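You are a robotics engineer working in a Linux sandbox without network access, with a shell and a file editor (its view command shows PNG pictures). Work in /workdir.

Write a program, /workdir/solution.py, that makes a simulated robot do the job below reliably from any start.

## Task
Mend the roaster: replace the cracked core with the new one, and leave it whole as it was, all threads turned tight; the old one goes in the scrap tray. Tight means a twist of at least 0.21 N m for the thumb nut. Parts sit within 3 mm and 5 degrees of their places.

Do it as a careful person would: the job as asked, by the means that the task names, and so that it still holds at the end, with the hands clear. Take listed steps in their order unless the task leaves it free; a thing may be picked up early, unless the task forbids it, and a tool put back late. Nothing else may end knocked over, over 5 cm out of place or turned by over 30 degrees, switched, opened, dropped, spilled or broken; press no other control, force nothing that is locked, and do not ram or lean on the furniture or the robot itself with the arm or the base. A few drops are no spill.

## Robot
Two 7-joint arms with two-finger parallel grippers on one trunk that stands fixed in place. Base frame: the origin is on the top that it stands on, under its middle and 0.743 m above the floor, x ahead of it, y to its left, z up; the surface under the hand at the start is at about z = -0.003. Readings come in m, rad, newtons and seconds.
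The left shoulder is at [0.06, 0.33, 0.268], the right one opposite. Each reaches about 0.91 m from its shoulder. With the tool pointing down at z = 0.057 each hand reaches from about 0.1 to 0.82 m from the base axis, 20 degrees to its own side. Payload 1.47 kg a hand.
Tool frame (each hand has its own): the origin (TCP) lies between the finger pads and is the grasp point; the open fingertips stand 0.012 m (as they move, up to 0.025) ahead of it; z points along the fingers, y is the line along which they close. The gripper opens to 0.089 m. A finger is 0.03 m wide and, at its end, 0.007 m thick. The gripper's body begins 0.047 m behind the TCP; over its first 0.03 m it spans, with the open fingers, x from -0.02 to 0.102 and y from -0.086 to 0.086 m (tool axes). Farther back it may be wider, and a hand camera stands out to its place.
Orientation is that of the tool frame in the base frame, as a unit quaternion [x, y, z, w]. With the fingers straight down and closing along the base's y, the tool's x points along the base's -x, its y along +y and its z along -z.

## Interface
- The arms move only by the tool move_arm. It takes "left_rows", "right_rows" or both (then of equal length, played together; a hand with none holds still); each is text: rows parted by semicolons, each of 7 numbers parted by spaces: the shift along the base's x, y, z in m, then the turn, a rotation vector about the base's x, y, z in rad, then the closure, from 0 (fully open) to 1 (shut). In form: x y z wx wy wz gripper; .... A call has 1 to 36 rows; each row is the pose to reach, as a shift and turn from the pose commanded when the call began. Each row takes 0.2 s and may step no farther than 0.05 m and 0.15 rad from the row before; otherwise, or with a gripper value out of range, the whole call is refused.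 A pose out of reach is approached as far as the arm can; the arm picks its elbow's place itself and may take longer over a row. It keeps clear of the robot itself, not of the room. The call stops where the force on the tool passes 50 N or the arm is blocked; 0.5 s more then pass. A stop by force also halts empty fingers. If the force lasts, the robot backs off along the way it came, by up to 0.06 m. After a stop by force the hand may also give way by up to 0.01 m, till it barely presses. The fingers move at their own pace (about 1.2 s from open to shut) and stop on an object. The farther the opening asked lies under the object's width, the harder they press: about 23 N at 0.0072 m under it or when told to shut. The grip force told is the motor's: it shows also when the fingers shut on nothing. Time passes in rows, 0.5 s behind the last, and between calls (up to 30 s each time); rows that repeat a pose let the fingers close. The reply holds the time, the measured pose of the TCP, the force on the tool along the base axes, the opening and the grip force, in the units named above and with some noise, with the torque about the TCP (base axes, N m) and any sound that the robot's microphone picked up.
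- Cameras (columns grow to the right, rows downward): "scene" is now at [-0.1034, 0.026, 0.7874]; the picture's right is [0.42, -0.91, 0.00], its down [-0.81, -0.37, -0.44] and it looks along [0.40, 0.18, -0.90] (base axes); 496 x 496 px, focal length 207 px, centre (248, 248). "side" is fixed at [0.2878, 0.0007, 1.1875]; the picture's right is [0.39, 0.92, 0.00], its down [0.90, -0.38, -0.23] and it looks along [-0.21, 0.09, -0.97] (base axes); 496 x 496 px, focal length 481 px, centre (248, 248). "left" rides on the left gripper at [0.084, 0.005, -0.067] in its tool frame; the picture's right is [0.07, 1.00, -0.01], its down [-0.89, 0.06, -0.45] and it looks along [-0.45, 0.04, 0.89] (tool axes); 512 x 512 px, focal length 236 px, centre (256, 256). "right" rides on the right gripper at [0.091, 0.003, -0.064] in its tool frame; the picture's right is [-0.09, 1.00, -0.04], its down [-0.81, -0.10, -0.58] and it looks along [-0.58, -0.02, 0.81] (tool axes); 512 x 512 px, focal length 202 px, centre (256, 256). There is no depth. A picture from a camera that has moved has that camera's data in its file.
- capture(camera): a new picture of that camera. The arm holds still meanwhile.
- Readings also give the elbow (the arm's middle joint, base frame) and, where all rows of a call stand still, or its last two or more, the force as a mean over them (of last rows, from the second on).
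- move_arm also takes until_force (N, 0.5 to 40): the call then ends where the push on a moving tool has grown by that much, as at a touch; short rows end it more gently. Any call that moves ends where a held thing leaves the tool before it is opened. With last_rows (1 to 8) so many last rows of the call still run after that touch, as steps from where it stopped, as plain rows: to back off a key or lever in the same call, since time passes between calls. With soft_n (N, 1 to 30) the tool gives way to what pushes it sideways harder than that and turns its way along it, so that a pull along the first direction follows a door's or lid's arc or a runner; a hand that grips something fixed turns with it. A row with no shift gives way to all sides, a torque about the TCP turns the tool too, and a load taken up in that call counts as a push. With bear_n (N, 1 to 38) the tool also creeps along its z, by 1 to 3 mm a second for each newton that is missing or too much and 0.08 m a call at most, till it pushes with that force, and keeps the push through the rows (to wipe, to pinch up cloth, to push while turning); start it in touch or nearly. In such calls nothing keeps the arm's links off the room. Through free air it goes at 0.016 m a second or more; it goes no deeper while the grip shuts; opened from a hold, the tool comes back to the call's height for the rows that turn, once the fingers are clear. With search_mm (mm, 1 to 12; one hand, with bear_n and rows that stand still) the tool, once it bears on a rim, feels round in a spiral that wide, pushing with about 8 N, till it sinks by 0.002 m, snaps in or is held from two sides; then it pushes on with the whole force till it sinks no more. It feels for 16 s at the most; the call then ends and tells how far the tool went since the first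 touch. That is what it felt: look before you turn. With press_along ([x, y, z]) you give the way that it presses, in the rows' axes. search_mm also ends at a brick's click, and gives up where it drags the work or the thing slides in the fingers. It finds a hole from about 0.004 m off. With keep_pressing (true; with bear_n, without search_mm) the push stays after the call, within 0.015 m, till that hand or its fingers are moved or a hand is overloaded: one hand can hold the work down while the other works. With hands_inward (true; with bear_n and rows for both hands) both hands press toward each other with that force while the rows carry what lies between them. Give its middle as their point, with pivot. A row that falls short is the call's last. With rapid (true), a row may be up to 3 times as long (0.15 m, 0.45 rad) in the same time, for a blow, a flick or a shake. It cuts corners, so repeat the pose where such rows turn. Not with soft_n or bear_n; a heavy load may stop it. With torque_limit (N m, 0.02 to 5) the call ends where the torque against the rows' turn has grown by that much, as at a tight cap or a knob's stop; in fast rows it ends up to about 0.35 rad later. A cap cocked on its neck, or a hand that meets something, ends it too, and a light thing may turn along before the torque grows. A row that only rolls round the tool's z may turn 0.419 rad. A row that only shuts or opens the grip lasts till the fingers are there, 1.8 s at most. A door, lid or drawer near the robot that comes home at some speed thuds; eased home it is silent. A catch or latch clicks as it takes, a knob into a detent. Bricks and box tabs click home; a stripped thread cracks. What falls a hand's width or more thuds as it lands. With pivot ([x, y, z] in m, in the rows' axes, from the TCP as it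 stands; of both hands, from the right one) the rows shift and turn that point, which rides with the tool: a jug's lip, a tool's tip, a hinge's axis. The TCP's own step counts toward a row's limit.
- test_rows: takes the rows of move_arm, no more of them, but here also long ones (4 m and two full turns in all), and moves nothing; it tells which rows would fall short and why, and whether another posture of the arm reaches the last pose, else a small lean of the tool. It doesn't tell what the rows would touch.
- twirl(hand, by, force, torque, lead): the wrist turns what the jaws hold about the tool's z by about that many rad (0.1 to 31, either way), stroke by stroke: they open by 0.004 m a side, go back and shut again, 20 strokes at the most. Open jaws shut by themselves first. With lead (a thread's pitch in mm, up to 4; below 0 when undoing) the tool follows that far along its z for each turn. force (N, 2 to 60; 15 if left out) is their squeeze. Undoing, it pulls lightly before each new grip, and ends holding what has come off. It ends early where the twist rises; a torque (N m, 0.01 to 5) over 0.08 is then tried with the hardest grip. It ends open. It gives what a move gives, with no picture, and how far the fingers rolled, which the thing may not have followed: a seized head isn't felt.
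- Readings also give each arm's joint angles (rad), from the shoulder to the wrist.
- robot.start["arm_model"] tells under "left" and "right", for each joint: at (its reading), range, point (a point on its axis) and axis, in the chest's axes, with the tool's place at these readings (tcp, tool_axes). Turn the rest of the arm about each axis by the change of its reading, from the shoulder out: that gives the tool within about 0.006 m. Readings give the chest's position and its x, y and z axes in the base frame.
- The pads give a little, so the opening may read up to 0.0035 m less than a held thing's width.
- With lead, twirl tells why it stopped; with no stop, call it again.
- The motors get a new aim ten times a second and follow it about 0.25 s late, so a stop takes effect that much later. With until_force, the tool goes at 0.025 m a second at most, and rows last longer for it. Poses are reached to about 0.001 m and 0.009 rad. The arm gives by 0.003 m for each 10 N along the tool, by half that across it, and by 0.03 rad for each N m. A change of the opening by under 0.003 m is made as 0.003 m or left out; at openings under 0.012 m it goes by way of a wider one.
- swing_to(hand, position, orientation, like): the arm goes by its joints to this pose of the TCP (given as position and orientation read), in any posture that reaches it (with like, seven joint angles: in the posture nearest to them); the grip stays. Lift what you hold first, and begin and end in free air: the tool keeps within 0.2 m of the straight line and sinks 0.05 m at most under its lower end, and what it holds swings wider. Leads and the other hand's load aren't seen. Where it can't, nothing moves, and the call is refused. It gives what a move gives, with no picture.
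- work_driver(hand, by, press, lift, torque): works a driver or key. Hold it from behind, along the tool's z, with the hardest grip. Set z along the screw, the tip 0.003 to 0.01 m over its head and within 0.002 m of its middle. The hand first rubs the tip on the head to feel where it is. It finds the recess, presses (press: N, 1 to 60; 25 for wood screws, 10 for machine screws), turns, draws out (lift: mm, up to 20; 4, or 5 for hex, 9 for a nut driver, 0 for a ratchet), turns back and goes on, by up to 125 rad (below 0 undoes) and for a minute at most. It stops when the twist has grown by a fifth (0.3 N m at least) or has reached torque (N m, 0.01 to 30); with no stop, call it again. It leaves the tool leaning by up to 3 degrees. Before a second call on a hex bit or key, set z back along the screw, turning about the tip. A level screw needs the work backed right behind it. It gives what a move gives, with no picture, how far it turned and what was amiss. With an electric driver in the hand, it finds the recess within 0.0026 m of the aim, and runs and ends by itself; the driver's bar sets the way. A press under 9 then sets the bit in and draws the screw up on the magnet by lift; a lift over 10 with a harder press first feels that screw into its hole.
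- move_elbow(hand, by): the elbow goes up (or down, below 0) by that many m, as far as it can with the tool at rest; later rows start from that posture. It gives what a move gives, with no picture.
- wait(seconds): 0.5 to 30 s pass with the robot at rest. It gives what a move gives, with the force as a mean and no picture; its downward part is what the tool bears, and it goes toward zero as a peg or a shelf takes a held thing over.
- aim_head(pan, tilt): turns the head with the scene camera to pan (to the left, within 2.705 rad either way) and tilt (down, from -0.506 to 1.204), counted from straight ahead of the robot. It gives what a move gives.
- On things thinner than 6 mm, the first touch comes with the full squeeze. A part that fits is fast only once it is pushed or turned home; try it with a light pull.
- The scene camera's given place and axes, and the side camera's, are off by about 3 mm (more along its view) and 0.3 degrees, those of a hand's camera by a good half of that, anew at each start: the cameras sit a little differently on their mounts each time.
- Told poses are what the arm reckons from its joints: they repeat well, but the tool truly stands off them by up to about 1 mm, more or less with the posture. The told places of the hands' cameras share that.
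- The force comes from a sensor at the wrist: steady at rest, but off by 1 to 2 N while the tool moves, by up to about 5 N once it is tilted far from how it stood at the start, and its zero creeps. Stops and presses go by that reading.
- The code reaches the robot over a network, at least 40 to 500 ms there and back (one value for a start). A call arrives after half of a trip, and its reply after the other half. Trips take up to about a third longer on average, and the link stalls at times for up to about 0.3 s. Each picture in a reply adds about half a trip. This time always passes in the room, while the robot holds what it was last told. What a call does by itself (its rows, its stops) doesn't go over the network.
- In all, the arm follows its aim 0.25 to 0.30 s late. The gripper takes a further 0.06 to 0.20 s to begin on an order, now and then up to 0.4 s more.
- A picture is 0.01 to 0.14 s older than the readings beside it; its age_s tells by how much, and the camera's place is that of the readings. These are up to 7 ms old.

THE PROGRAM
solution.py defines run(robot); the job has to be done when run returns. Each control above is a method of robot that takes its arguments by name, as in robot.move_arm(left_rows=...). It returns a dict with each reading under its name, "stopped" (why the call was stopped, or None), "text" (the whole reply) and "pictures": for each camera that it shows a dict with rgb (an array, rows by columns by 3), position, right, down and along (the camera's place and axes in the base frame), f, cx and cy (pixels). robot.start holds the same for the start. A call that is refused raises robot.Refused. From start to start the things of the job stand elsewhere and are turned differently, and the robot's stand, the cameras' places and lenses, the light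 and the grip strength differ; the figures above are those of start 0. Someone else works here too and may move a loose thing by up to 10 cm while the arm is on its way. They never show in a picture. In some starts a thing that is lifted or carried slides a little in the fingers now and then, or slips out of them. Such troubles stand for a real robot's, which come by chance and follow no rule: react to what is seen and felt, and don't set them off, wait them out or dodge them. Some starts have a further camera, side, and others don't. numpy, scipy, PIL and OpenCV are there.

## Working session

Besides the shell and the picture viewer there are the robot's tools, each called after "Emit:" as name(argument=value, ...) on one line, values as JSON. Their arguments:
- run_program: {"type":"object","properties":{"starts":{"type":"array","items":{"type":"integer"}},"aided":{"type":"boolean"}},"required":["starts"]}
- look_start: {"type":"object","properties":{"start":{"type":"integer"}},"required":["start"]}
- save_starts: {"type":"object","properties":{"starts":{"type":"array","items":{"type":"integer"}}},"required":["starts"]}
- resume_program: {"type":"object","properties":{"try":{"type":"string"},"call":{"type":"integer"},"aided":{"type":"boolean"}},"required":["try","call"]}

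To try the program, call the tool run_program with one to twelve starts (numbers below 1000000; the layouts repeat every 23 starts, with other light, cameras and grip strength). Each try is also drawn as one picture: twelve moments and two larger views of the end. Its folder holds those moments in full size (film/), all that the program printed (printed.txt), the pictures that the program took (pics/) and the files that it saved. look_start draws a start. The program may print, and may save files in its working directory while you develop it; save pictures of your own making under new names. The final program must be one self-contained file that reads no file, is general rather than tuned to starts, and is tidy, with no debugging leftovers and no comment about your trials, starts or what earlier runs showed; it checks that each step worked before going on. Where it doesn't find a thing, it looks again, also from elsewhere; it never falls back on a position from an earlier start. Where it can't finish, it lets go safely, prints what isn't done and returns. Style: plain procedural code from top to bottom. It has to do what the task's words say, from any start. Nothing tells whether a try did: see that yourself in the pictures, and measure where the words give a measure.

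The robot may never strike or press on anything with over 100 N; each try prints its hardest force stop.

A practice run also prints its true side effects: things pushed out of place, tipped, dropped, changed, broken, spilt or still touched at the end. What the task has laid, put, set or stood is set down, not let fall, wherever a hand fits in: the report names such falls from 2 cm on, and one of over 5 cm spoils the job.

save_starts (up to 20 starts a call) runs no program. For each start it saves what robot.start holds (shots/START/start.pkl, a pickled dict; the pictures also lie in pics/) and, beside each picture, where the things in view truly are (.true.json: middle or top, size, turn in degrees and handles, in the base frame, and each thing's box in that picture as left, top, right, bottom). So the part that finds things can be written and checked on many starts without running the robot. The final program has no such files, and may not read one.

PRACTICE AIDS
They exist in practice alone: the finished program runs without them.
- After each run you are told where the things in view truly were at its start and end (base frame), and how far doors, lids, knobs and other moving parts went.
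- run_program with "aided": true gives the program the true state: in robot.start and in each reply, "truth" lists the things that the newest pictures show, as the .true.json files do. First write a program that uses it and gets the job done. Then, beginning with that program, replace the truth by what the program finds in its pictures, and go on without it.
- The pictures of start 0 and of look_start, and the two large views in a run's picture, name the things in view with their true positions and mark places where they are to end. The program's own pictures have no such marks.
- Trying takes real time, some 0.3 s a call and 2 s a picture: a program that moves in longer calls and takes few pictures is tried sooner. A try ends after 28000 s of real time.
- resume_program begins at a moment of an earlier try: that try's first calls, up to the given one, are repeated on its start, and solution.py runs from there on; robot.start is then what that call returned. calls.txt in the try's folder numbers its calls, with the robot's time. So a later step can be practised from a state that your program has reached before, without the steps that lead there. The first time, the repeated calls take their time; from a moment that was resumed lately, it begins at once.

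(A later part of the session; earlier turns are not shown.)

```bash
cd /workdir && cat src/50_looking.py
```

```text
# ----------------------------------------------------------- looking about

YAWS = np.linspace(-np.pi, np.pi, 16, endpoint=False)


def view_plan(target, height):
    """A plan that passes an empty hand's camera over a place."""
    columns = np.vstack([np.c_[centres[0], radii + 0.03][:UPPER_ARM]
                         for centres, radii in map(arm_balls, ARMS)])
    ways, costs = [], []
    for tool in map(pointing_down, YAWS):
        for back in (-0.05, 0.03):
            middle = at_height(target, height) + back * tool[:, 0]
            ways.append([(middle + way * 0.05 * tool[:, 1], tool) for way in (1, -1)])
            eye = middle + tool @ ARMS["left"]["eye"]
            sight = (target - eye) / np.linalg.norm(target - eye)
            costs.append(0.03 * meets_balls(eye, sight, columns))
    costs = costs + STATE["dice"].uniform(0, 0.004, len(ways))
    plans = [best_plan(hand, ways, outfit_of(hand), costs=costs + len(parts_that_are(hand)), tries=200)
             for hand in ARMS]
    return max(filter(None, plans), key=lambda plan: plan["score"], default=None)


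def look_over(target, height):
    """Two pictures side by side from over a place; none where no hand gets there."""
    for extra in (0.0, 0.05, 0.1):
        plan = view_plan(target, height + extra)
        if plan:
            travel(plan)
            first = look(plan["hand"])
            move(plan["hand"], *plan["way"][1])
            return [first, look(plan["hand"])]
    return []


def seek(what, spotted, wanted):
    """Look at the most wanted places of the table in turn, until pictures show the thing."""
    wanted = np.float32(wanted * STATE["top"] * np.where(STATE["clutter"] > 0, 1.0, 0.03))
    for _ in range(10):
        cell = cv2.GaussianBlur(wanted, (0, 0), 12).argmax()
        target = grid_at(STATE["table"]).reshape(-1, 3)[cell]
        views = look_over(target, 0.27)
        if views and spotted(views):
            return
        wanted *= 1 - 0.9 * np.exp(-(apart(GRID.T, target).T / 0.2) ** 4)
    raise Setback(f"the {what} is nowhere to be seen")


def nearness(place):
    return np.exp(-apart(GRID.T, place).T / 0.1)


def on_map(cells, places):
    """A map's values at some places."""
    return sample(cells, (places[:, 1::-1] - GRID[0, 0, ::-1]) / CELL)


def vacant(name, places):
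    """Those of some places on the table where no other part is known to stand."""
    others = [b for other in set(THINGS) - {name} for b in THINGS[other]["blocks"]]
    return places[(on_map(STATE["top"], places) > 0) & (block_distances(places, others).min(1) > 0.008)]


def take_stock(views):
    """Map what pictures show; True once the tray and the new core are both known."""
    for view in views:
        if "tray" not in STATE:
            spot_tray(view)
        if "new core" not in THINGS:
            places = vacant("new core", grid_at(STATE["table"])[STATE["top"]][::2])
            find(["new core"], [view], places)
        add_to_map(view)
    return "tray" in STATE and "new core" in THINGS


def measure_roaster():
    """Take the roaster's size and the table's height from two pictures side by side."""
    whole = parts_that_are("seated")
    for height in (0.27, 0.3, 0.33):
        views = look_over(on_part("base", UP * 0.17), height)
        if views and (fit(whole, views, level_spread(whole, 0.004, 0.02, 0.003, 0.01), least=0.6) >= 0.6
                      or find(whole, views[1:], places_round(pose_of("base")[0], 0.13, 0.004))):
            if fit(whole, views, level_spread(whole, 0.001, 0.01, 0.003, 0.015), least=0.65) >= 0.65:
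                STATE["table"] = SHAPES["table"][0][-1] = pose_of("base")[0][2]
                return views
    raise Setback("the roaster cannot be made out from near by")


def survey(robot):
    """Find the table, the roaster, the new core and the tray."""
    for hand in ARMS:
        as_view(hand, robot.start["pictures"][hand])
    views = [as_view("scene", robot.start["pictures"]["scene"])]
    outside = [name for name in PARTS if "core" not in name]
    for pan in (0.0, 0.9, -0.9, 2.2, -2.2):
        call("aim_head", pan=pan, tilt=1.2)
        views.append(look("scene"))
        if find(outside, views[-2:], places_round(UP * STATE["table"], 0.7, 0.008), growth=0.04):
            break
    else:
        raise Setback("the roaster is nowhere to be seen")
    set_out_room(*fit_table(views))
    take_stock(views)
    if not take_stock(measure_roaster() + [look("scene")]):
        near = np.exp(-(apart(GRID.T, 0.1 * STATE["back"]).T / 0.6) ** 2)
        seek("new core" if "tray" in STATE else "scrap tray", take_stock, (1.05 - STATE["seen"]) * near)


def recheck_roaster(views):
    """Correct the roaster's pose; True where it has stayed put."""
    seated, before = parts_that_are("seated"), pose_of("base")[0]
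    if fit(seated, views, level_spread(seated, 0.0015, 0.012, 0.001), least=0.55) >= 0.55:
        return True
    places = places_round(before, 0.13, 0.004)
    if not find(seated, views[-1:], places):
        seek("roaster", lambda others: find(seated, others, places), nearness(before))
    return False


def recheck_part(name, views):
    """Correct the pose of a part that stands somewhere; True where it has stayed put."""
    if THINGS[name]["where"] == "seated":
        if not recheck_roaster(views):
            return False
        spread = level_spread([name], 0.0007, 0.01)
    else:
        spread = level_spread([name], 0.003, 0.04, 0.001)
    before, axes = pose_of(name)
    if tilt_of(name) > 0.02:
        spread = free_spread(name, 0.002, 0.04)
    if fit([name], views, spread, axes, middle_of(name), least=0.58) < 0.58:
        places = places_round(at_height(before, STATE["table"]), 0.15, 0.003)
        lose(name)
        find([name], views[-1:], vacant(name, places))
        return False
    return apart(before, pose_of(name)[0]) < 0.012


def recheck_neighbours(spot, view):
    """Follow up the loose parts round a spot; True where none is seen to have been moved."""
    for name in parts_that_are("loose"):
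        before = pose_of(name)[0]
        if (apart(before, spot) < 0.25 and shown(name, [view]) > 0.5
                and fit([name], [view], level_spread([name], 0.002), least=2.0) < 0.45
                and find([name], [view], vacant(name, places_round(before, 0.12, 0.003)))
                and apart(before, pose_of(name)[0]) > 0.015):
            return False
    return True


def recheck_hold(name, view):
    """Correct how a part sits in the fingers; False where the picture does not tell."""
    arm, turn = ARMS[view["camera"]], 0.0 if is_round([name]) else 0.008
    tool, pads = arm["tool"], arm["position"] + 0.018 * arm["tool"][:, 2]
    pitch = 0.004 if PARTS[name][0] in ("nut", "lid") else 0.03
    place, axes = pose_of(name)
    best = fit([name], [view], [0.0004, 0.0003, 0.002, 0.004, pitch, turn, 0], tool, pads)
    if best > 0.66:
        return True
    best, kept = best + 0.05, THINGS[name]
    for swing in about(np.outer([0.0, 0.2, -0.2, 0.4, -0.4, 0.6, -0.6], tool[:, 1])):
        set_pose(name, pads + swing @ (place - pads), swing @ axes)
        for reach in (1.0, 0.3):
            spread = reach * np.array([0.003, 0.0005, 0.005, 0.01, 0.09, turn, 0])
            share = fit([name], [view], spread, tool, pads, least=0.0)
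        if share > max(best, 0.55):
            best, kept = share, THINGS[name]
    THINGS[name] = kept
    return best > 0.55


def resting_places(name, views):
    """The places under a hand, on the table or on other things, where a part may have landed."""
    middle = at_height(np.mean([view["tcp"] for view in views], axis=0), STATE["table"])
    places = places_round(middle, 0.25, 0.003)
    places = places[block_distances(places, SHAPES["table"])[:, 0] < 0.001]
    blocks = np.array([b for other in THINGS if "rod" not in other for b in THINGS[other]["blocks"]])
    under = block_distances(places - UP * 0.4, blocks) < 0
    places[:, 2] = np.where(under, blocks[:, -1], STATE["table"]).max(1)
    places[block_distances(places, SHAPES["tray"])[:, 0] < 0, 2] += TRAY_FLOOR
    flats = [flat_tones(view, STATE["table"] + 0.4 * kind_of(name)["width"]) for view in views]
    plain = np.any([np.linalg.norm((flat - table_tone(flat)) * [0.3, 2.0, 1.0], axis=2) < 0.2
                    for flat in flats], axis=0)
    likely = ~plain & (STATE["clutter"] > -0.02) & inside(SHAPES["table"], -0.3)
    return places[on_map(likely, places) > 0]


def spot_part(name, views):
    """Look for a lost part: over its seat, standing elsewhere, or fallen over."""
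    seat, entry = seat_of(name), kind_of(name)["entry"] + 0.005
    places = resting_places(name, views)
    over_seat = seat + np.outer(np.linspace(0, entry, 6), UP)
    if not (find([name], views, np.vstack([over_seat, places]), least=0.65)
            or find_fallen(name, views, np.vstack([over_seat, places]))):
        return False
    fit([name], views, level_spread([name], 0.001, 0.02, 0.003))
    (place, axes), where = pose_of(name), "loose"
    if tilt_of(name) < 0.12:
        axes = about(UP * bearing(axes[:, 0]))
        if apart(place, seat) < 0.006 and place[2] < seat[2] + entry:
            where = "seated"
    elif is_round([name]):
        axes = about(UP * bearing(-axes[:, 2])) @ about([0.0, -tilt_of(name), 0.0])
    set_pose(name, place, axes, where)
    return True
```

```bash
cd /workdir && cat src/60_handling.py src/70_nuts.py src/80_job.py
```

```text
# ---------------------------------------------------------------- handling

FACET = np.pi / 6
# The ways to take a part, best first: the hand's lean and, on a thread, its stroke.
NUT_STYLES = [(0.0, 10 * FACET), (0.0, 8 * FACET), (0.0, 6 * FACET), (0.0, 4 * FACET),
              (0.22, 4 * FACET), (0.42, 4 * FACET), (0.48, 2 * FACET)]
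PLAIN_STYLES = [(0.0, 0.0), (0.25, 0.0), (0.45, 0.0)]
# Where a part is tried round its seat, in units of its play.
FEELING_ROUND = [(0, 0), (1, 0), (-1, 0), (0.5, 0.9), (-0.5, -0.9), (-0.5, 0.9), (0.5, -0.9),
                 (2, 0), (-2, 0)]


def has_fallen_over(name):
    return THINGS[name]["where"] == "loose" and is_round([name]) and tilt_of(name) > 0.6


def nominal_hold(name, lean, end):
    """A part's pose in the tool's frame when it is taken with a lean, from one end."""
    kind, tool = kind_of(name), pointing_down(end, lean)
    if has_fallen_over(name):
        above, width, depth = STATE["scale"] * np.array(fallen_kind_of(name)["rescue"])
        return UP * (tip_reach(width) - depth) - UP * above @ tool, tool.T
    aside, above = STATE["scale"] * np.array(kind["grip"])
    tips = np.array([0.02 * lean, 0.0, tip_reach(STATE["scale"] * kind["width"])])
    spot = UP * (above + (0.015 - tips[0]) * np.sin(lean)) - aside * heading(end)
    return tips - spot @ tool, tool.T


def jaws_for(name):
    """How wide a part is where it is taken, and how wide the fingers come."""
    kind = fallen_kind_of(name)
    if THINGS[name]["where"] in ARMS:
        width = ARMS[THINGS[name]["where"]]["width"]
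    else:
        width = STATE["scale"] * (kind["rescue"][1] if has_fallen_over(name) else kind["width"])
    return width, kind["opening"] if width < kind["opening"] else FULL_GAP


def hold_of(name):
    return THINGS[name]["place"], THINGS[name]["axes"]


def hold_on_edge(name, lean):
    """A hold that stands a slanting part on its lowest point, with the hand at a lean."""
    (place, axes), tool = hold_of(name), pointing_down(0.0, lean)
    hull = place + STATE["scale"] * hull_of(name) @ axes.T
    return hull[(hull @ tool[2]).argmin()], tool.T


def hand_pose(hold, place, axes):
    """The tool's pose that has a held part at a place."""
    tool = axes @ hold[1].T
    return place - tool @ hold[0], tool


def parking_spots(name, hands):
    """Some bare places for a part within reach of the hands, each with its drawback."""
    berth = kind_of(name)["berth"]
    room = np.minimum(depth_in(STATE["bare"]) + 0.015, STATE["clutter"])
    room = np.minimum(room, block_distances(grid_at(-0.4), obstacles(("table", name))).min(2))
    score = np.minimum(room - berth, 0.0) * 4 + np.minimum(room - berth, 0.03)
    score -= 0.1 * np.abs(apart(GRID.T, pose_of("base")[0]).T - 0.15 - berth)
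    for hand in ARMS:
        reach = apart(GRID.T, ARMS[hand]["shoulder"]).T
        score -= np.maximum(0.18 - reach, 0) + (hand in hands) * np.maximum(np.abs(reach - 0.43) - 0.18, 0)
    score[room < 0.75 * berth] = -np.inf
    spots = []
    while len(spots) < 6 and score.max() > -np.inf:
        cell = np.unravel_index(score.argmax(), score.shape)
        spots.append((at_height(GRID[cell], STATE["table"]), -0.3 * score[cell]))
        score[apart(GRID.T, GRID[cell]).T < 0.07] = -np.inf
    return spots


def choices_at(hand, name, where):
    """The poses open to a part at a place, with their drawbacks; and what the fingers may touch."""
    turns = about(np.outer(YAWS, UP))
    if where == "seated":
        spots, skip = [(seat_of(name), 0.0)], parts_that_are("seated")
        if name == "yoke":
            turns = [pose_of(name if name in skip else "base")[1]]
        elif "core" in name:
            clear_of_rods = np.add.outer([0, np.pi], [-0.8, -0.5, -0.25, 0.25, 0.5, 0.8])
            turns = about(np.outer(clear_of_rods, UP)) @ pose_of("base")[1]
    elif where == "loose":
        spots, skip = [(pose_of(name)[0], 0.0)], ["table", name]
        if apart(middle_of(name), pose_of("base")[0]) < 0.09:
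            skip += [other for other in parts_that_are("seated") if "rod" not in other]
        if not is_round([name]) or tilt_of(name) > 0.1:
            turns = [pose_of(name)[1]]
    elif where == "tray":
        spots, skip = [(STATE["tray"], 0.0)], ["table", "tray"]
    else:
        spots = parking_spots(name, [hand] if where == "aside" else list(ARMS))
        turns, skip = turns[::2], ["table", name]
    return [(spot, axes, cost) for spot, cost in spots for axes in turns
            if 0.12 < apart(spot, ARMS[hand]["shoulder"]) < 0.8], skip


def plan_at(hand, name, hold, where, stroke=0.0):
    """A plan to take a part where it is, or to put it: seated, in the tray, aside or midway."""
    (choices, skip), rise = choices_at(hand, name, where), 0.09
    if where == "seated":
        rise = max(0.06, on_part("base", UP * 0.205)[2] - seat_of(name)[2])
    turns = about(np.outer(np.linspace(0, stroke, 5 if stroke and where == "seated" else 1), UP))
    ways = [[hand_pose(hold, spot + UP * rise, axes)]
            + [hand_pose(hold, spot, turn @ axes) for turn in turns] for spot, axes, _ in choices]
    costs = np.array([choice[2] for choice in choices])
    plan = ways and best_plan(hand, ways, hand_balls(hand, jaws_for(name)[1]), skip, costs)
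    if not plan:
        return None
    spot, axes, _ = choices[plan["index"]]
    return {**plan, "hold": hold, "spot": spot, "axes": axes, "rise": rise, "stroke": stroke,
            "where": where}


def plans_at(name, where, way=1):
    """For the best style that serves at a place, the plans of each hand, best first."""
    styles = NUT_STYLES if "nut" in name and where == "seated" else PLAIN_STYLES
    if has_fallen_over(name):
        styles = [(max(tilt_of(name) - slant, 0.0), 0.0) for slant in (1.1, 0.85, 0.6, 0.3, 0.0)]
    for lean, stroke in styles:
        plans = [plan_at(hand, name, nominal_hold(name, lean, end), where, way * stroke)
                 for hand in ARMS for end in ([0.0] if is_round([name]) else [0.0, np.pi])]
        if any(plans):
            return sorted(filter(None, plans), key=lambda plan: -plan["score"])
    raise Setback(f"no hand can get at the {name}")


def choose_grip(name, goal):
    """A plan to take a part so that it can go to its goal, or else midway between the arms."""
    here = THINGS[name]["where"]
    if tilt_of(name) > 0.1:
        return plans_at(name, here)[0], "midway"
    if goal == "seated":
        for ending in plans_at(name, goal, -1):
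            plan = plan_at(ending["hand"], name, ending["hold"], here, -ending["stroke"])
            if plan:
                return plan, goal
        return plans_at(name, here)[0], "midway"
    plans = plans_at(name, here)
    for plan in plans:
        if plan_at(plan["hand"], name, plan["hold"], goal):
            return plan, goal
    return plans[0], "midway"


def reach_for(name, plan):
    """Put the open fingers round a part; False where it has turned out to be elsewhere."""
    hand, kind, views = plan["hand"], kind_of(name), []
    ARMS[hand]["width"], opening = jaws_for(name)
    if abs(ARMS[hand]["gap"] - opening) > 0.003:
        move(hand, gap=opening)
    travel(plan)
    over = STATE["scale"] * (kind["solids"][-1][-1] - kind["grip"][1]) + 0.014
    over += 0.025 * has_fallen_over(name)
    for _ in range(2):
        views.append(look(hand))
        if not recheck_part(name, views):
            return False
        place, axes = pose_of(name)
        if is_round([name]):
            axes = about(np.cross(plan["axes"][:, 2], axes[:, 2])) @ plan["axes"]
            set_pose(name, place, axes)
        if np.linalg.norm(turn_between(plan["axes"], axes)) > 0.2:
            return False
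        move(hand, *hand_pose(plan["hold"], place + UP * over, axes))
    depth = hand_pose(plan["hold"], place, axes)[0][2]
    if lower(hand, ARMS[hand]["position"][2] - depth, 0.004):
        if ARMS[hand]["position"][2] > depth + 0.004:
            raise Setback(f"the fingers met something above the {name}")
        rise(hand, 0.001)
    return True


def pick(name, goal):
    """Take a part up, if it is still where it was seen, and note where the hand can bring it."""
    plan, errand = choose_grip(name, goal)
    hand = plan["hand"]
    if not reach_for(name, plan):
        return
    move(hand, gap=0.0)
    if not grips(hand):
        raise Setback(f"the fingers did not close on the {name}")
    gently = kind_of(name)["entry"] + 0.004 if plan["where"] == "seated" else 0.006
    if plan["where"] == "seated" and plan["stroke"]:
        unscrew(name, plan)
    set_pose(name, *pose_of(name), hand)
    THINGS[name]["place"][1] = 0.0
    ARMS[hand].update(errand=errand, stroke=-plan["stroke"], hold=plan["hold"])
    start = ARMS[hand]["aim"]
    if rise(hand, gently, 0.003, until_force=9.0)["stopped"]:
        move(hand, start, step=0.003, until_force=12.0)
        let_go(name, plan["where"])
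        raise Setback(f"the {name} is caught")
    rise(hand, plan["rise"] - gently)


def let_go(name, where):
    hand, opening = THINGS[name]["where"], jaws_for(name)[1]
    set_pose(name, *pose_of(name), where)
    move(hand, gap=opening)
    rise(hand, 0.065)


def set_down(name, plan):
    """Stand a held part on the table or in the tray; True where it is then seen there."""
    hand, spot = plan["hand"], plan["spot"]
    view = look(hand)
    if not recheck_neighbours(spot, view):
        return False
    if plan["where"] == "tray":
        if not spot_tray(view):
            seek("scrap tray", lambda views: any(map(spot_tray, views)), nearness(spot))
            return False
        if apart(STATE["tray"], spot) > 0.02:
            return False
    known = recheck_hold(name, view)
    hold = plan["hold"] if "on edge" in plan else hold_of(name)
    if np.linalg.norm(turn_between(hold[1], plan["hold"][1])) > 0.1:
        return False
    position, tool = hand_pose(hold, spot, plan["axes"])
    move(hand, at_height(position, ARMS[hand]["aim"][2]), tool)
    touched = (lower(hand, ARMS[hand]["position"][2] - position[2] - 0.005, 0.005)
               or lower(hand, 0.012 if known else 0.04))
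    if not touched or ARMS[hand]["position"][2] > position[2] + 0.02:
        STATE["bare"] &= apart(GRID.T, spot).T > 0.04
        raise Setback(f"the {name} did not come down where it should")
    set_pose(name, at_height(pose_of(name)[0], spot[2]), plan["axes"])
    let_go(name, "loose")
    return recheck_part(name, [look(hand)])


def insert(name, plan, proud):
    """Line a held part up with its seat and lower it in, feeling round where it rests on a rim."""
    hand, kind = plan["hand"], kind_of(name)
    views, entry = [], STATE["scale"] * kind["entry"]

    def line_up(offset=0.0):
        place = at_height(seat_of(name) + offset, pose_of(name)[0][2])
        axes = plan["axes"] if is_round([name]) else pose_of("base")[1]
        move(hand, *hand_pose(hold_of(name), place, axes))

    def height():
        return pose_of(name)[0][2] - seat_of(name)[2]

    def check_hold():
        views.append(look(hand))
        if not (recheck_hold(name, views[-1]) and holds_well(name)):
            raise Setback(f"the {name} has slid in the fingers")

    for next_height in (entry + 0.022, entry + 0.004):
        check_hold()
        if not recheck_roaster(views):
            withdraw(hand)
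            return False
        support = [PARTS[name][2]]
        fit(support, views, level_spread(support, 0.0007, 0.01), least=0.6)
        line_up()
        if lower(hand, height() - next_height, 0.005):
            raise Setback(f"the {name} met something above its seat")
    for x, y in FEELING_ROUND:
        line_up(plan["axes"] @ [x, y, 0] * kind["play"])
        touched = lower(hand, height() + 0.004)
        if touched and height() >= proud:
            check_hold()
        if touched and height() < proud:
            return True
        rise(hand, 0.003)
    raise Setback(f"the {name} does not go into its seat")


def holds_well(name):
    """Whether a part still sits in the fingers much as it was taken."""
    (place, axes), taken = hold_of(name), ARMS[THINGS[name]["where"]]["hold"]
    if "nut" in name and abs(place[0] - taken[0][0]) > 0.0015:
        return False
    return np.linalg.norm(turn_between(axes, taken[1])) < 0.1


def sits_right(name, views):
    """Whether pictures show a part down in its seat."""
    rest = [other for other in parts_that_are("seated") if other != name]
    fit(rest, views, level_spread(rest, 0.001, 0.01, 0.001))
    if fit([name], views, level_spread([name], 0.0015, 0.01, 0.002)) < 0.55:
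        lose(name)
        return False
    return np.linalg.norm(pose_of(name)[0] - seat_of(name)) < 0.003


def refit(name, plan):
    """Put a held part in its seat, and see that it is there."""
    hand = plan["hand"]
    if not insert(name, plan, THREAD_START + 0.0015 if plan["stroke"] else 0.002):
        return False
    place, axes = pose_of(name)
    set_pose(name, place, about(UP * bearing(axes[:, 0])))
    if plan["stroke"]:
        screw_on(name, plan)
        set_pose(name, *pose_of(name), hand)
    let_go(name, "seated")
    if not sits_right(name, [look(hand)]):
        raise Setback(f"the {name} does not sit right")
    return True


def deliver(name, goal):
    """Take a held part where its hand can bring it; True where it is then at its goal."""
    hand = THINGS[name]["where"]
    arm = ARMS[hand]
    plan = (plan_at(hand, name, hold_of(name), arm["errand"], arm["stroke"])
            or plan_at(hand, name, hold_of(name), "midway"))
    for lean in (0.55, 0.3, 0.0):
        if plan is None:
            plan = plan_at(hand, name, hold_on_edge(name, lean), "midway")
            plan = plan and {**plan, "on edge": True}
    if plan is None:
        raise Setback(f"there is no place to put the {name}")
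    travel(plan)
    done = refit(name, plan) if plan["where"] == "seated" else set_down(name, plan)
    return done and goal in (plan["where"], "aside")


def withdraw(hand):
    """Bring a hand up clear of everything, open unless it carries a part."""
    arm = ARMS[hand]
    for _ in range(8):
        for name in parts_that_are(hand):
            if not grips(hand):
                lose(name)
        try:
            if not parts_that_are(hand) and arm["closure"] > 0.9:
                move(hand, gap=arm["gap"] + 0.014)
            centres, radii = arm_balls(hand)
            if (block_distances(centres[0], obstacles(["walls"])).min(1) - radii)[BODY:].min() > 0.015:
                return
            rise(hand, 0.03, 0.005, until_force=9.0)
        except Setback as setback:
            print(f"While drawing back, {setback}.")


def bring(name, goal):
    """Get a part aside, into the tray or into its seat, whatever befalls it on the way."""
    setbacks = 0
    for _ in range(24):
        try:
            if name not in THINGS:
                seek(name, lambda views: spot_part(name, views), nearness(STATE["last seen"][name]))
            elif THINGS[name]["where"] not in ARMS:
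                pick(name, goal)
            elif deliver(name, goal):
                return
        except Setback as setback:
            print(f"Setback: {setback}.")
            setbacks += 4 if "nowhere" in str(setback) else 1
            for hand, arm in ARMS.items():
                withdraw(hand)
                if arm["errand"] == "seated":
                    arm["errand"] = "midway"
            if setbacks >= 8:
                break
    raise Setback(f"the {name} could not be brought to its place")


# -------------------------------------------------------------- thumb nuts

LEAD = 0.001 / (2 * np.pi)  # m for each rad
THREAD_START = 0.0065       # how far above its seat a nut takes to the thread
TIGHT, FIRM = 0.24, 0.33    # N m: the least twist that counts, and the one aimed at


def turn_rows(hand, name, plan, angle, rise, shift=0.0):
    """Rows that carry the hand round a nut's axis."""
    arm, upright = ARMS[hand], plan["hold"][1][2, 2] < -0.999
    count = int(np.ceil(abs(angle) / (0.41 if upright else 0.14)))
    spoke = (arm["position"] - pose_of(name)[0]) * (not upright)
    return [[*(about(UP * angle * share) @ spoke - spoke + (UP * rise + shift) * share),
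             0.0, 0.0, angle * share, arm["closure"]] for share in np.arange(1, count + 1) / count]


def turn_nut(name, plan, angle, press=0.0, **options):
    """Turn a gripped nut along its thread; gives how far the hand went, and the reply."""
    hand = plan["hand"]
    before, rolled = bearing(ARMS[hand]["tool"][:, 0]), ARMS[hand]["joints"][6]
    reply = play(hand, turn_rows(hand, name, plan, angle, LEAD * angle - press), **options)
    rolled = SIDE[hand] * (ARMS[hand]["joints"][6] - rolled)
    turned = rolled + wrapped(bearing(ARMS[hand]["tool"][:, 0]) - before - rolled)
    place, axes = pose_of(name)
    set_pose(name, place + UP * LEAD * turned, about(UP * turned) @ axes)
    return turned, reply


def grip_anew(name, plan, turned):
    """Open, go back by what has been turned since the stroke's beginning, and shut again."""
    hand = plan["hand"]
    move(hand, gap=ARMS[hand]["gap"] + 0.009)
    rows = turn_rows(hand, name, plan, -turned, 0.0)
    miss = hand_pose(plan["hold"], pose_of(name)[0], plan["axes"])[0] - ARMS[hand]["aim"] - rows[-1][:3]
    play(hand, turn_rows(hand, name, plan, -turned, 0.0, miss))
    set_pose(name, pose_of(name)[0], plan["axes"])
    fit([name], [look(hand)], level_spread([name], 0.0004, rise=0.001), least=0.7)
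    ARMS[hand]["idle"] = ARMS[hand]["force"][2], ARMS[hand]["moment"][2]
    position = hand_pose(plan["hold"], pose_of(name)[0], plan["axes"])[0]
    if np.linalg.norm(position - ARMS[hand]["aim"]) > 0.0006:
        move(hand, position)
    move(hand, gap=0.0)
    if not grips(hand):
        raise Setback(f"the fingers did not close on the {name}")


def comes_away(hand):
    """Whether a gripped nut follows a light pull."""
    height = ARMS[hand]["position"][2]
    pull = height + 0.0025 - ARMS[hand]["aim"][2]
    rise(hand, pull, rest=2)
    if ARMS[hand]["force"][2] > -2.0 and ARMS[hand]["position"][2] > height + 0.0012:
        return True
    rise(hand, -0.0025)
    return False


def unscrew(name, plan):
    """Turn a gripped nut until it is off its thread."""
    hand = plan["hand"]
    for _ in range(int(90 / plan["stroke"])):
        turned, _ = turn_nut(name, plan, plan["stroke"])
        place, axes = pose_of(name)
        start = ARMS[hand]["position"]
        if place[2] - seat_of(name)[2] > THREAD_START - 0.001 and comes_away(hand):
            set_pose(name, place + ARMS[hand]["position"] - start, axes)
            return
        grip_anew(name, plan, turned)
    raise Setback(f"the {name} does not come off")


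def nip_up(name, plan):
    """Turn a nut on in small steps, feeling the twist; gives the turn and whether it is tight."""
    hand, turned, twists = plan["hand"], 0.0, []
    while turned > max(plan["stroke"], -1.6):
        turned += turn_nut(name, plan, -0.07, LEAD * -0.07)[0]
        twists.append(ARMS[hand]["moment"][2] - ARMS[hand]["idle"][1])
        if min(twists[-2:]) >= TIGHT and twists[-1] >= FIRM or len(twists) > 5 and max(twists) < 0.12:
            break
    return turned, np.sum(np.array(twists) >= TIGHT) >= min(2, len(twists))


def screw_on(name, plan):
    """Run a nut that rests on the start of its thread down, and tighten it."""
    set_pose(name, *pose_of(name), "seated")
    total = 0.0
    while total > -90:
        turned, reply = turn_nut(name, plan, plan["stroke"], 0.0007 * (total > -7), torque_limit=0.16)
        total += min(turned, -1.0)
        stiff = reply["stopped"] or pose_of(name)[0][2] < seat_of(name)[2] - 0.0005
        grip_anew(name, plan, turned)
        if stiff:
            turned, tight = nip_up(name, plan)
            if tight:
                return
            grip_anew(name, plan, turned)
    raise Setback(f"the {name} does not come tight")


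# ----------------------------------------------------------------- the job

STEPS = [("first nut", "aside"), ("second nut", "aside"), ("lid", "aside"), ("yoke", "aside"),
         ("jacket", "aside"), ("cracked core", "tray"), ("new core", "seated"), ("jacket", "seated"),
         ("yoke", "seated"), ("lid", "seated"), ("first nut", "seated"), ("second nut", "seated")]


def begin(robot):
    """Take in what the robot tells about itself."""
    for store in (STATE, ARMS, THINGS, SHAPES):
        store.clear()
    STATE.update(robot=robot, table=-0.005, scale=1.02, dice=np.random.default_rng(0),
                 clutter=np.ones(GRID.shape[:2], np.float32))
    STATE["last seen"] = {}
    for hand in SIDE:
        model = robot.start["arm_model"][hand]
        ARMS[hand] = {"shoulder": np.add(robot.start["chest position"], model["point"][0]),
                      "range": np.transpose(model["range"]), "closure": 0.0, "errand": None, "mount": np.zeros(3), "mounts": []}
    take_in(robot.start)
    for hand, arm in ARMS.items():
        note_aim(hand, arm["position"], arm["tool"])
        arm["eye"] = (robot.start["pictures"][hand]["position"] - arm["position"]) @ arm["tool"]


def do_step(name, goal):
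    if name == "cracked core":
        set_pose(name, seat_of(name), np.eye(3), "seated")
    bring(name, goal)


def run(robot):
    begin(robot)
    survey(robot)
    for name, goal in STEPS:
        do_step(name, goal)
```

```bash
cd /workdir && cat dev/build.sh dev/trace.py dev/sum.sh dev/log.sh dev/ed.py dev/common.py dev/views.py
```

```text
#!/bin/bash
# build.sh [stop step] [resume dir] [resume step] ; extra code from $EXTRA
cd /workdir
R=None
if [ -n "$2" ]; then N=$(grep "== STEP $3 " runs/$2/log.txt | sed 's/.*after call \([0-9]*\).*/\1/'); R="('/workdir/runs/$2', $3, $N)"; echo resume call $N; fi
( cat src/*.py dev/trace.py $EXTRA; echo "_STOP, _RESUME = ${1:-99}, $R" ) > solution.py
python3 -m pyflakes solution.py 2>/dev/null | grep -v redefinition; python3 -m py_compile solution.py


# ---- development tracing
import pickle as _pk, time as _tm, builtins as _bi, traceback as _tb
_LOG = open('log.txt', 'w', buffering=1)
def print(*a): _bi.print(*a, file=_LOG)
_N = [0, _tm.process_time(), 0]
def _fmt(v, p=4): return np.array2string(np.array(v), precision=p, suppress_small=True, max_line_width=300, separator=',').replace(' ', '')
_plain_call = call
def _state(): return dict(STATE={k: v for k, v in STATE.items() if k != 'robot'}, ARMS=ARMS, THINGS=THINGS, SHAPES=SHAPES)
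def call(control, **a):
    cpu = _tm.process_time() - _N[1]
    try: r = _plain_call(control, **a)
    except Setback as e:
        print('#  REFUSED', e); raise
    finally: _N[1] = _tm.process_time()
    _N[0] += 1; _N[2] = r.get('t') or _N[2]
    h = a.get('hand') or a.get('camera') or ('left' if 'left_rows' in a else 'right')
    ex = {k: v for k, v in r.items() if not k.startswith(('left_', 'right_', 'chest', 'head ', 'left joints', 'right joints', 'stopped', 'stops so', 'hardest')) and k not in ('text', 'pictures', 'truth', 't', 'taken')}
    op = {k: v for k, v in a.items() if k not in ('hand', 'camera', 'left_rows', 'right_rows', 'position', 'orientation', 'like')}
    s = f"#{_N[0]} {_N[2]} {control[:5]} {h[0]}" + (f" cpu{cpu:.1f}" if cpu > 2 else '')
    if h in ARMS and control != 'capture':
        A = ARMS[h]
        s += f" {_fmt(A['position'])} y{bearing(A['tool'][:,0]):.2f} F{_fmt(A['force'],1)} Mz{A['moment'][2]} g{A['gap']}/{A['squeeze']:.0f}"
        if 'like' in a: s += f" q{_fmt(A['joints'],2)} dq{np.abs(A['joints']-a['like']).max():.2f}"
    if 'truth' in r: STATE['truth'] = r['truth']
    if h in ARMS and control != 'capture':
        for n in parts_that_are(h): s += ' ' + _err(n).replace(' tilt ', 't')
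    st = r['stopped'] or ''
    print(s, ' '.join(f'{k[:5]}={v}' for k, v in op.items()), 'TOUCH' if 'as much as' in st else 'TORQUE' if 'torque grew' in st else st, ex or '')
    if r.get('pictures'):
        d = {k: v for k, v in r.items() if k != 'text'}
        d['pictures'] = {c: {k: (cv2.imencode('.png', v)[1] if k == 'rgb' else v) for k, v in p.items()} for c, p in r['pictures'].items()}
        d.update(ARMS=ARMS, THINGS=THINGS, SHAPES=SHAPES, scale=STATE['scale'], table=STATE['table'])
        _pk.dump(d, open('c%03d.pkl' % _N[0], 'wb'))
        if 'truth' in r: STATE['truth'] = r['truth']
    return r
_TN = {'base': 'roaster base', 'jacket': 'roaster jacket', 'yoke': 'clamp yoke', 'lid': 'roaster lid', 'first nut': 'thumb nut', 'second nut': 'thumb nut'}
def _err(name):
    ts = [t for t in STATE.get('truth', []) if t['name'] == _TN.get(name, name) and 'centre' in t]
    if not ts or name not in THINGS: return ''
    p = pose_of(name)[0]; t = min(ts, key=lambda t: apart(t['centre'], p))
    if name == 'base': return f"true {t['centre'][:2]} {t['yaw']} z{(p[2]-t['foot_top_z'][0])*1000:.1f}"
    return f"err{_fmt((p - at_height(t['centre'], t['foot_top_z'][0])) * 1000, 1)} tilt {t['tilt']}/{np.degrees(np.arccos(min(1,pose_of(name)[1][2,2]))):.1f}"
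_plain_fit, _plain_find, _deep = fit, find, [0]
def fit(names, views, *a, **k):
    p = pose_of(names[0])[0]; sh = _plain_fit(names, views, *a, **k)
    if not _deep[0]: print(f"   fit {names[0]}{'+' * (len(names) > 1)} {THINGS[names[0]]['where']} {sh:.2f} d{_fmt((pose_of(names[0])[0] - p) * 1000, 1)}", _err(names[0]))
    return sh
def find(names, views, *a, **k):
    _deep[0] += 1
    try: r = _plain_find(names, views, *a, **k)
    finally: _deep[0] -= 1
    print(f"   find {names[0]} {r}", _fmt(pose_of(names[0])[0]) if r else '', _err(names[0]))
    return r
_plain_ff = find_fallen
def find_fallen(name, *a, **k):
    _deep[0] += 1
    try: r = _plain_ff(name, *a, **k)
    finally: _deep[0] -= 1
    print(f"   fallen {name} {r}", _fmt(pose_of(name)[0]) if r else '', _err(name))
    return r
_plain_lose = lose
def lose(name):
    print('== LOST', name, _fmt(pose_of(name)[0], 3), [(t['centre'], t['tilt']) for t in STATE.get('truth', []) if t['name'] == _TN.get(name, name) and 'centre' in t]); _plain_lose(name)
_plain_travel = travel
def travel(plan):
    print('  plan', plan['hand'], plan.get('where'), f"room {plan['room']:.3f}", *(['lean %.2f stroke %.1f' % (np.arccos(min(1, -plan['hold'][1][2, 2])), plan['stroke']), _fmt(plan['spot'], 3)] if 'hold' in plan else []))
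    return _plain_travel(plan)
_plain_step = do_step
def do_step(name, goal):
    k = STEPS.index((name, goal)); _pk.dump(_state(), open('step%02d.pkl' % k, 'wb'))
    print(f"== STEP {k} {name} {goal} after call {_N[0]} t {_N[2]} scale {STATE['scale']:.4f} table {STATE['table']:.4f}")
    if k >= _STOP: raise SystemExit
    return _plain_step(name, goal)
_plain_run = run
def run(robot):
    try:
        if _RESUME:
            d = _pk.load(open(_RESUME[0] + '/step%02d.pkl' % _RESUME[1], 'rb')); _N[0] = _RESUME[2]
            for k in d: globals()[k].update(d[k])
            STATE['robot'] = robot
            for step in STEPS[_RESUME[1]:]: do_step(*step)
        else: _plain_run(robot)
        print('== END t', _N[2])
    except SystemExit: pass
    except Exception: print('== CRASH', _tb.format_exc())
#!/bin/bash
# sum.sh RUN [starts]: steps' times, setbacks, losses
r=$(printf %03d $1); shift
for d in $( [ $# -gt 0 ] && for s in "$@"; do echo /workdir/runs/${r}_start$s; done || ls -dv /workdir/runs/${r}_start* ); do echo -n "** ${d##*start}: "
awk '/^#[0-9]/{n=$1} /^== STEP/{printf "[%s@%d]",$3,$(NF-4)} /^Setback|^While|^== LOST|^== END|^Not done|^Done|Error|Setback:/{sub(/^Setback: (the )?/,""); printf " %s %s", n, substr($0,1,110)} END{print ""}' $d/log.txt | cut -c1-${W:-1100}; done
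#!/bin/bash
# log.sh RUN START [from step] [to step] [width]
awk -v a=${3:--1} -v b=${4:-99} 'BEGIN{k=-1} /^== STEP/{k=$3} k>=a&&k<=b' /workdir/runs/$(printf %03d $1)_start$2/log.txt | grep -v ' captu ' | sed 's/ move_//; s/ *$//; s/hand out of reach, approached as far as the arm can/OOR/' | cut -c1-${5:-170}
def sub(f,*pairs):
    p='/workdir/src/'+f if '/' not in f else f
    import glob; p=glob.glob(p+'*')[0]; s=open(p).read()
    for a,b in zip(pairs[::2],pairs[1::2]):
        assert s.count(a)>=1,(f,a[:70]); s=s.replace(a,b)
    open(p,'w').write(s)
def put(text,after=None):
    """replace (or add after a function) top-level functions by name"""
    import re,glob
    for body in re.split(r'\n\n\n(?=def )',text.strip('\n')):
        name=re.match(r'def (\w+)',body)[1]
        for key,keep in ((name,False),(after,True)):
            hit=[(p,m) for p in glob.glob('/workdir/src/*.py') for m in [re.search(r'^def %s\(.*?(?=\n\n\n\S|\n*\Z)'%key,open(p).read(),re.S|re.M)] if m]
            if hit:
                p,m=hit[0]; s=m.string; open(p,'w').write(s[:m.start()]+(m[0]+'\n\n\n')*keep+body+s[m.end():]); break
        else: raise KeyError(name)
        after=name
def drop(name):
    import re,glob
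    for p in glob.glob('/workdir/src/*.py'):
        s=open(p).read(); t=re.sub(r'\n\n\ndef %s\(.*?(?=\n\n\n\S|\n*\Z)'%name,'',s,count=1,flags=re.S)
        if t!=s: open(p,'w').write(t); return
    raise KeyError(name)
import sys,glob,pickle,json,time
sys.path.insert(0,'/workdir/dev')
from mont import mont
for f in sorted(glob.glob('/workdir/src/*.py')): exec(compile(open(f).read(),f,'exec'))
np.set_printoptions(precision=4,suppress=True,linewidth=200)
def fake(d):
    STATE.update(table=-0.005,dice=np.random.default_rng(0))
    for h in SIDE:
        ARMS[h]=dict(shoulder=np.array([.06,.33*SIDE[h],.268]),joints=np.array(d[h+'_joint angles']),gap=d[h+'_finger_gap'],load=np.zeros((0,4)),eye=np.array([.087,0,-.066]),range=np.array([[-3.054, -2.024, -3.054, -0.052, -3.054, -1.658, -3.054],[3.054, 2.059, 3.054, 3.159, 3.054, 3.106, 3.054]]))
def poly(im,view,P,col=(0,255,0),k=1,closed=True,th=1):
    uv=project(view,np.array(P)); 
    cv2.polylines(im,[np.round(((uv+.5)*k-.5)*16).astype(np.int32)],closed,col,th,cv2.LINE_AA,4)
def load(run,n):
    r=glob.glob('/workdir/runs/'+(run if isinstance(run,str) else '%03d_*'%run))[0]
    d=pickle.load(open(f'{r}/c{int(n):03d}.pkl','rb'))
    (c,p),=d['pictures'].items(); p['rgb']=cv2.imdecode(p['rgb'],1); d['camera']=c; d['picture']=p
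    return d
def truth(n):
    T={}
    for m in (n%23,n%23+23):
      for f in sorted(glob.glob(f'/workdir/shots/{m}/pics/*.true.json')):
        for t in json.load(open(f))['things']:
            if 'centre' in t or t['name'] not in T: T[t['name']]=t
    z0=T['roaster base']['foot_top_z'][0]; T['z0']=z0; T['s']=(T['roaster lid']['foot_top_z'][1]-z0)/.22; T['c']=at_height(T['roaster jacket']['centre'],z0); T['yaw']=np.radians(T['roaster base']['yaw'])
    return T
def shot(n): return pickle.load(open(f'/workdir/shots/{n}/start.pkl','rb'))
def boot(n):
    class R: start=shot(n)
    begin(R); return R.start
def oldview(run,n):
    """view from an early run (no saved arm state)"""
    r=glob.glob('/workdir/runs/'+(run if isinstance(run,str) else '%03d_*'%run))[0]
    st=int(r.split('start')[-1]); d=load(run,n); h=d['camera']; p=d['picture']; S=shot(st); p0=S['pictures'][h]
    A=lambda p:np.array([p[k] for k in('right','down','along')]).T
    t0=Rotation.from_quat(S[h+'_orientation']).as_matrix(); tool=Rotation.from_matrix(A(p)@A(p0).T@t0).as_matrix(); eye=(p0['position']-np.array(S[h+'_position']))@t0
    gap=.0887; q=np.array(S[h+'_joint angles'])
    import re
    for l in open((glob.glob(r+'/log.txt')+[r+'/printed.txt'])[0]):
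        m=re.match(r'#(\d+) \S+ \S+ '+h+r'.* g([\d.]+)/',l)
        if m and int(m[1])<n:
            gap=float(m[2]); mq=re.search(r' q\[(.*?)\]',l)
            if mq: q=np.array(eval('['+mq[1]+']'))
    ARMS[h].update(tool=tool,position=p['position']-tool@eye,gap=gap); ARMS[h]['joints']=solve_joints(h,q,ARMS[h]['position'],tool,30)[0][0]
    v=as_view(h,p); v['truth']=d['truth']; return v
def whole(T,names=None):
    STATE['scale']=T['s']; STATE['table']=T['z0']; ax=about(UP*T['yaw'])
    for n in names or list(PARTS)[:-1]: set_pose(n,T['c']+T['s']*ax@PARTS[n][1],ax,'seated')
def draw(v,names=None,k=2,crop=None,col=(0,255,0),im=None):
    if im is None:
        im=np.clip(v['smooth'],0,255).astype(np.uint8)[...,::-1].copy()
        m=np.isnan(v['tones'][...,0]).astype(np.uint8); im[(m-cv2.erode(m,np.ones((3,3))))>0]=(255,0,255)
        im=cv2.resize(im,None,fx=k,fy=k,interpolation=cv2.INTER_CUBIC)
    P=[project(v,outline(n,v)[:,:3]) for n in (list(THINGS) if names is None else names)]
    P=(np.vstack(P)+.5)*k-.5 if P else np.zeros((0,2))
    for p in P: cv2.circle(im,tuple(np.round(p*16).astype(int).tolist()),20,col,-1,cv2.LINE_AA,4)
    if crop and len(P):
        c=np.clip((P.min(0)+P.max(0))/2,crop/2,im.shape[0]-crop/2).astype(int); im=im[c[1]-crop//2:c[1]+crop//2,c[0]-crop//2:c[0]+crop//2]
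    return im
TN={'base':'roaster base','cracked core':'cracked core','new core':'new core','jacket':'roaster jacket','yoke':'clamp yoke','lid':'roaster lid'}
def from_truth(tr,T):
    THINGS.clear(); nuts=['first nut','second nut']
    for t in tr:
        n=[k for k in TN if TN[k]==t['name']] or ([nuts.pop(0)] if t['name']=='thumb nut' else [])
        if n and 'centre' in t:
            p=at_height(t['centre'],t['foot_top_z'][0]) if n[0]!='base' else T['c']
            set_pose(n[0],p,about(UP*np.radians(t['yaw'])),'seated')
def residuals(name,v):
    K=kind_of(name); out=[]; E,W=K['edges'],K['walls']
    for e,w in [([e],[]) for e in E]+[([np.zeros((0,6))],[w]) for w in W]:
        K['edges'],K['walls']=e,w
        try: R=outline(name,v)
        except Exception: R=[]
        K['edges'],K['walls']=E,W
        if len(R)<3: out.append((np.nan,np.nan)); continue
        u=project(v,R[:,:3]); n=project(v,R[:,:3]+1e-3*R[:,3:])-u; n=n[:,::-1]*[1,-1]/np.linalg.norm(n,axis=1,keepdims=True)
        n*=np.sign(((u-u.mean(0))*n).sum(1))[:,None] if w else -1
        o,f=nearest_edges(v,u,n,3); mm=((R[:,:3]-v['position'])@v['axes'][:,2])/v['f']*1000
        out.append((np.median((o*mm)[f]) if f.any() else np.nan,f.mean()))
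    return np.array(out)
def revive(run,start,n,step=None):
    """restore the program's state at capture n of a run; gives the view"""
    r='%03d_start%d'%(run,start); boot(start if start<46 else start%23)
    ss=[int(l.split()[2]) for l in open(f'/workdir/runs/{r}/log.txt') if l.startswith('== STEP') and int(l.split('after call ')[1].split()[0])<=n]
    if ss or step is not None:
        d=pickle.load(open(f'/workdir/runs/{r}/step%02d.pkl'%(ss[-1] if step is None else step),'rb'))
        for k in d: globals()[k].update(d[k])
    if step is not None: return
    d=load(r,n); THINGS.clear(); THINGS.update(d['THINGS']); ARMS.update(d['ARMS']); SHAPES.update(d['SHAPES']); STATE.update(scale=d['scale'],table=d['table'])
    v=as_view(d['camera'],d['picture']); v['truth']=d.get('truth'); return v
# views.py COLS run:start:call ...
exec(open('/workdir/dev/common.py').read())
cols=int(sys.argv[1]); ims=[];lab=[]
for a in sys.argv[2:]:
    r,s,n=map(int,a.split(':')); v=revive(r,s,n); im=draw(v,k=2)
    ims.append(cv2.resize(im,(min(1560//cols,780),)*2,interpolation=cv2.INTER_AREA)); lab.append(a)
mont(ims,cols,'/workdir/pics/m.png',lab)
```

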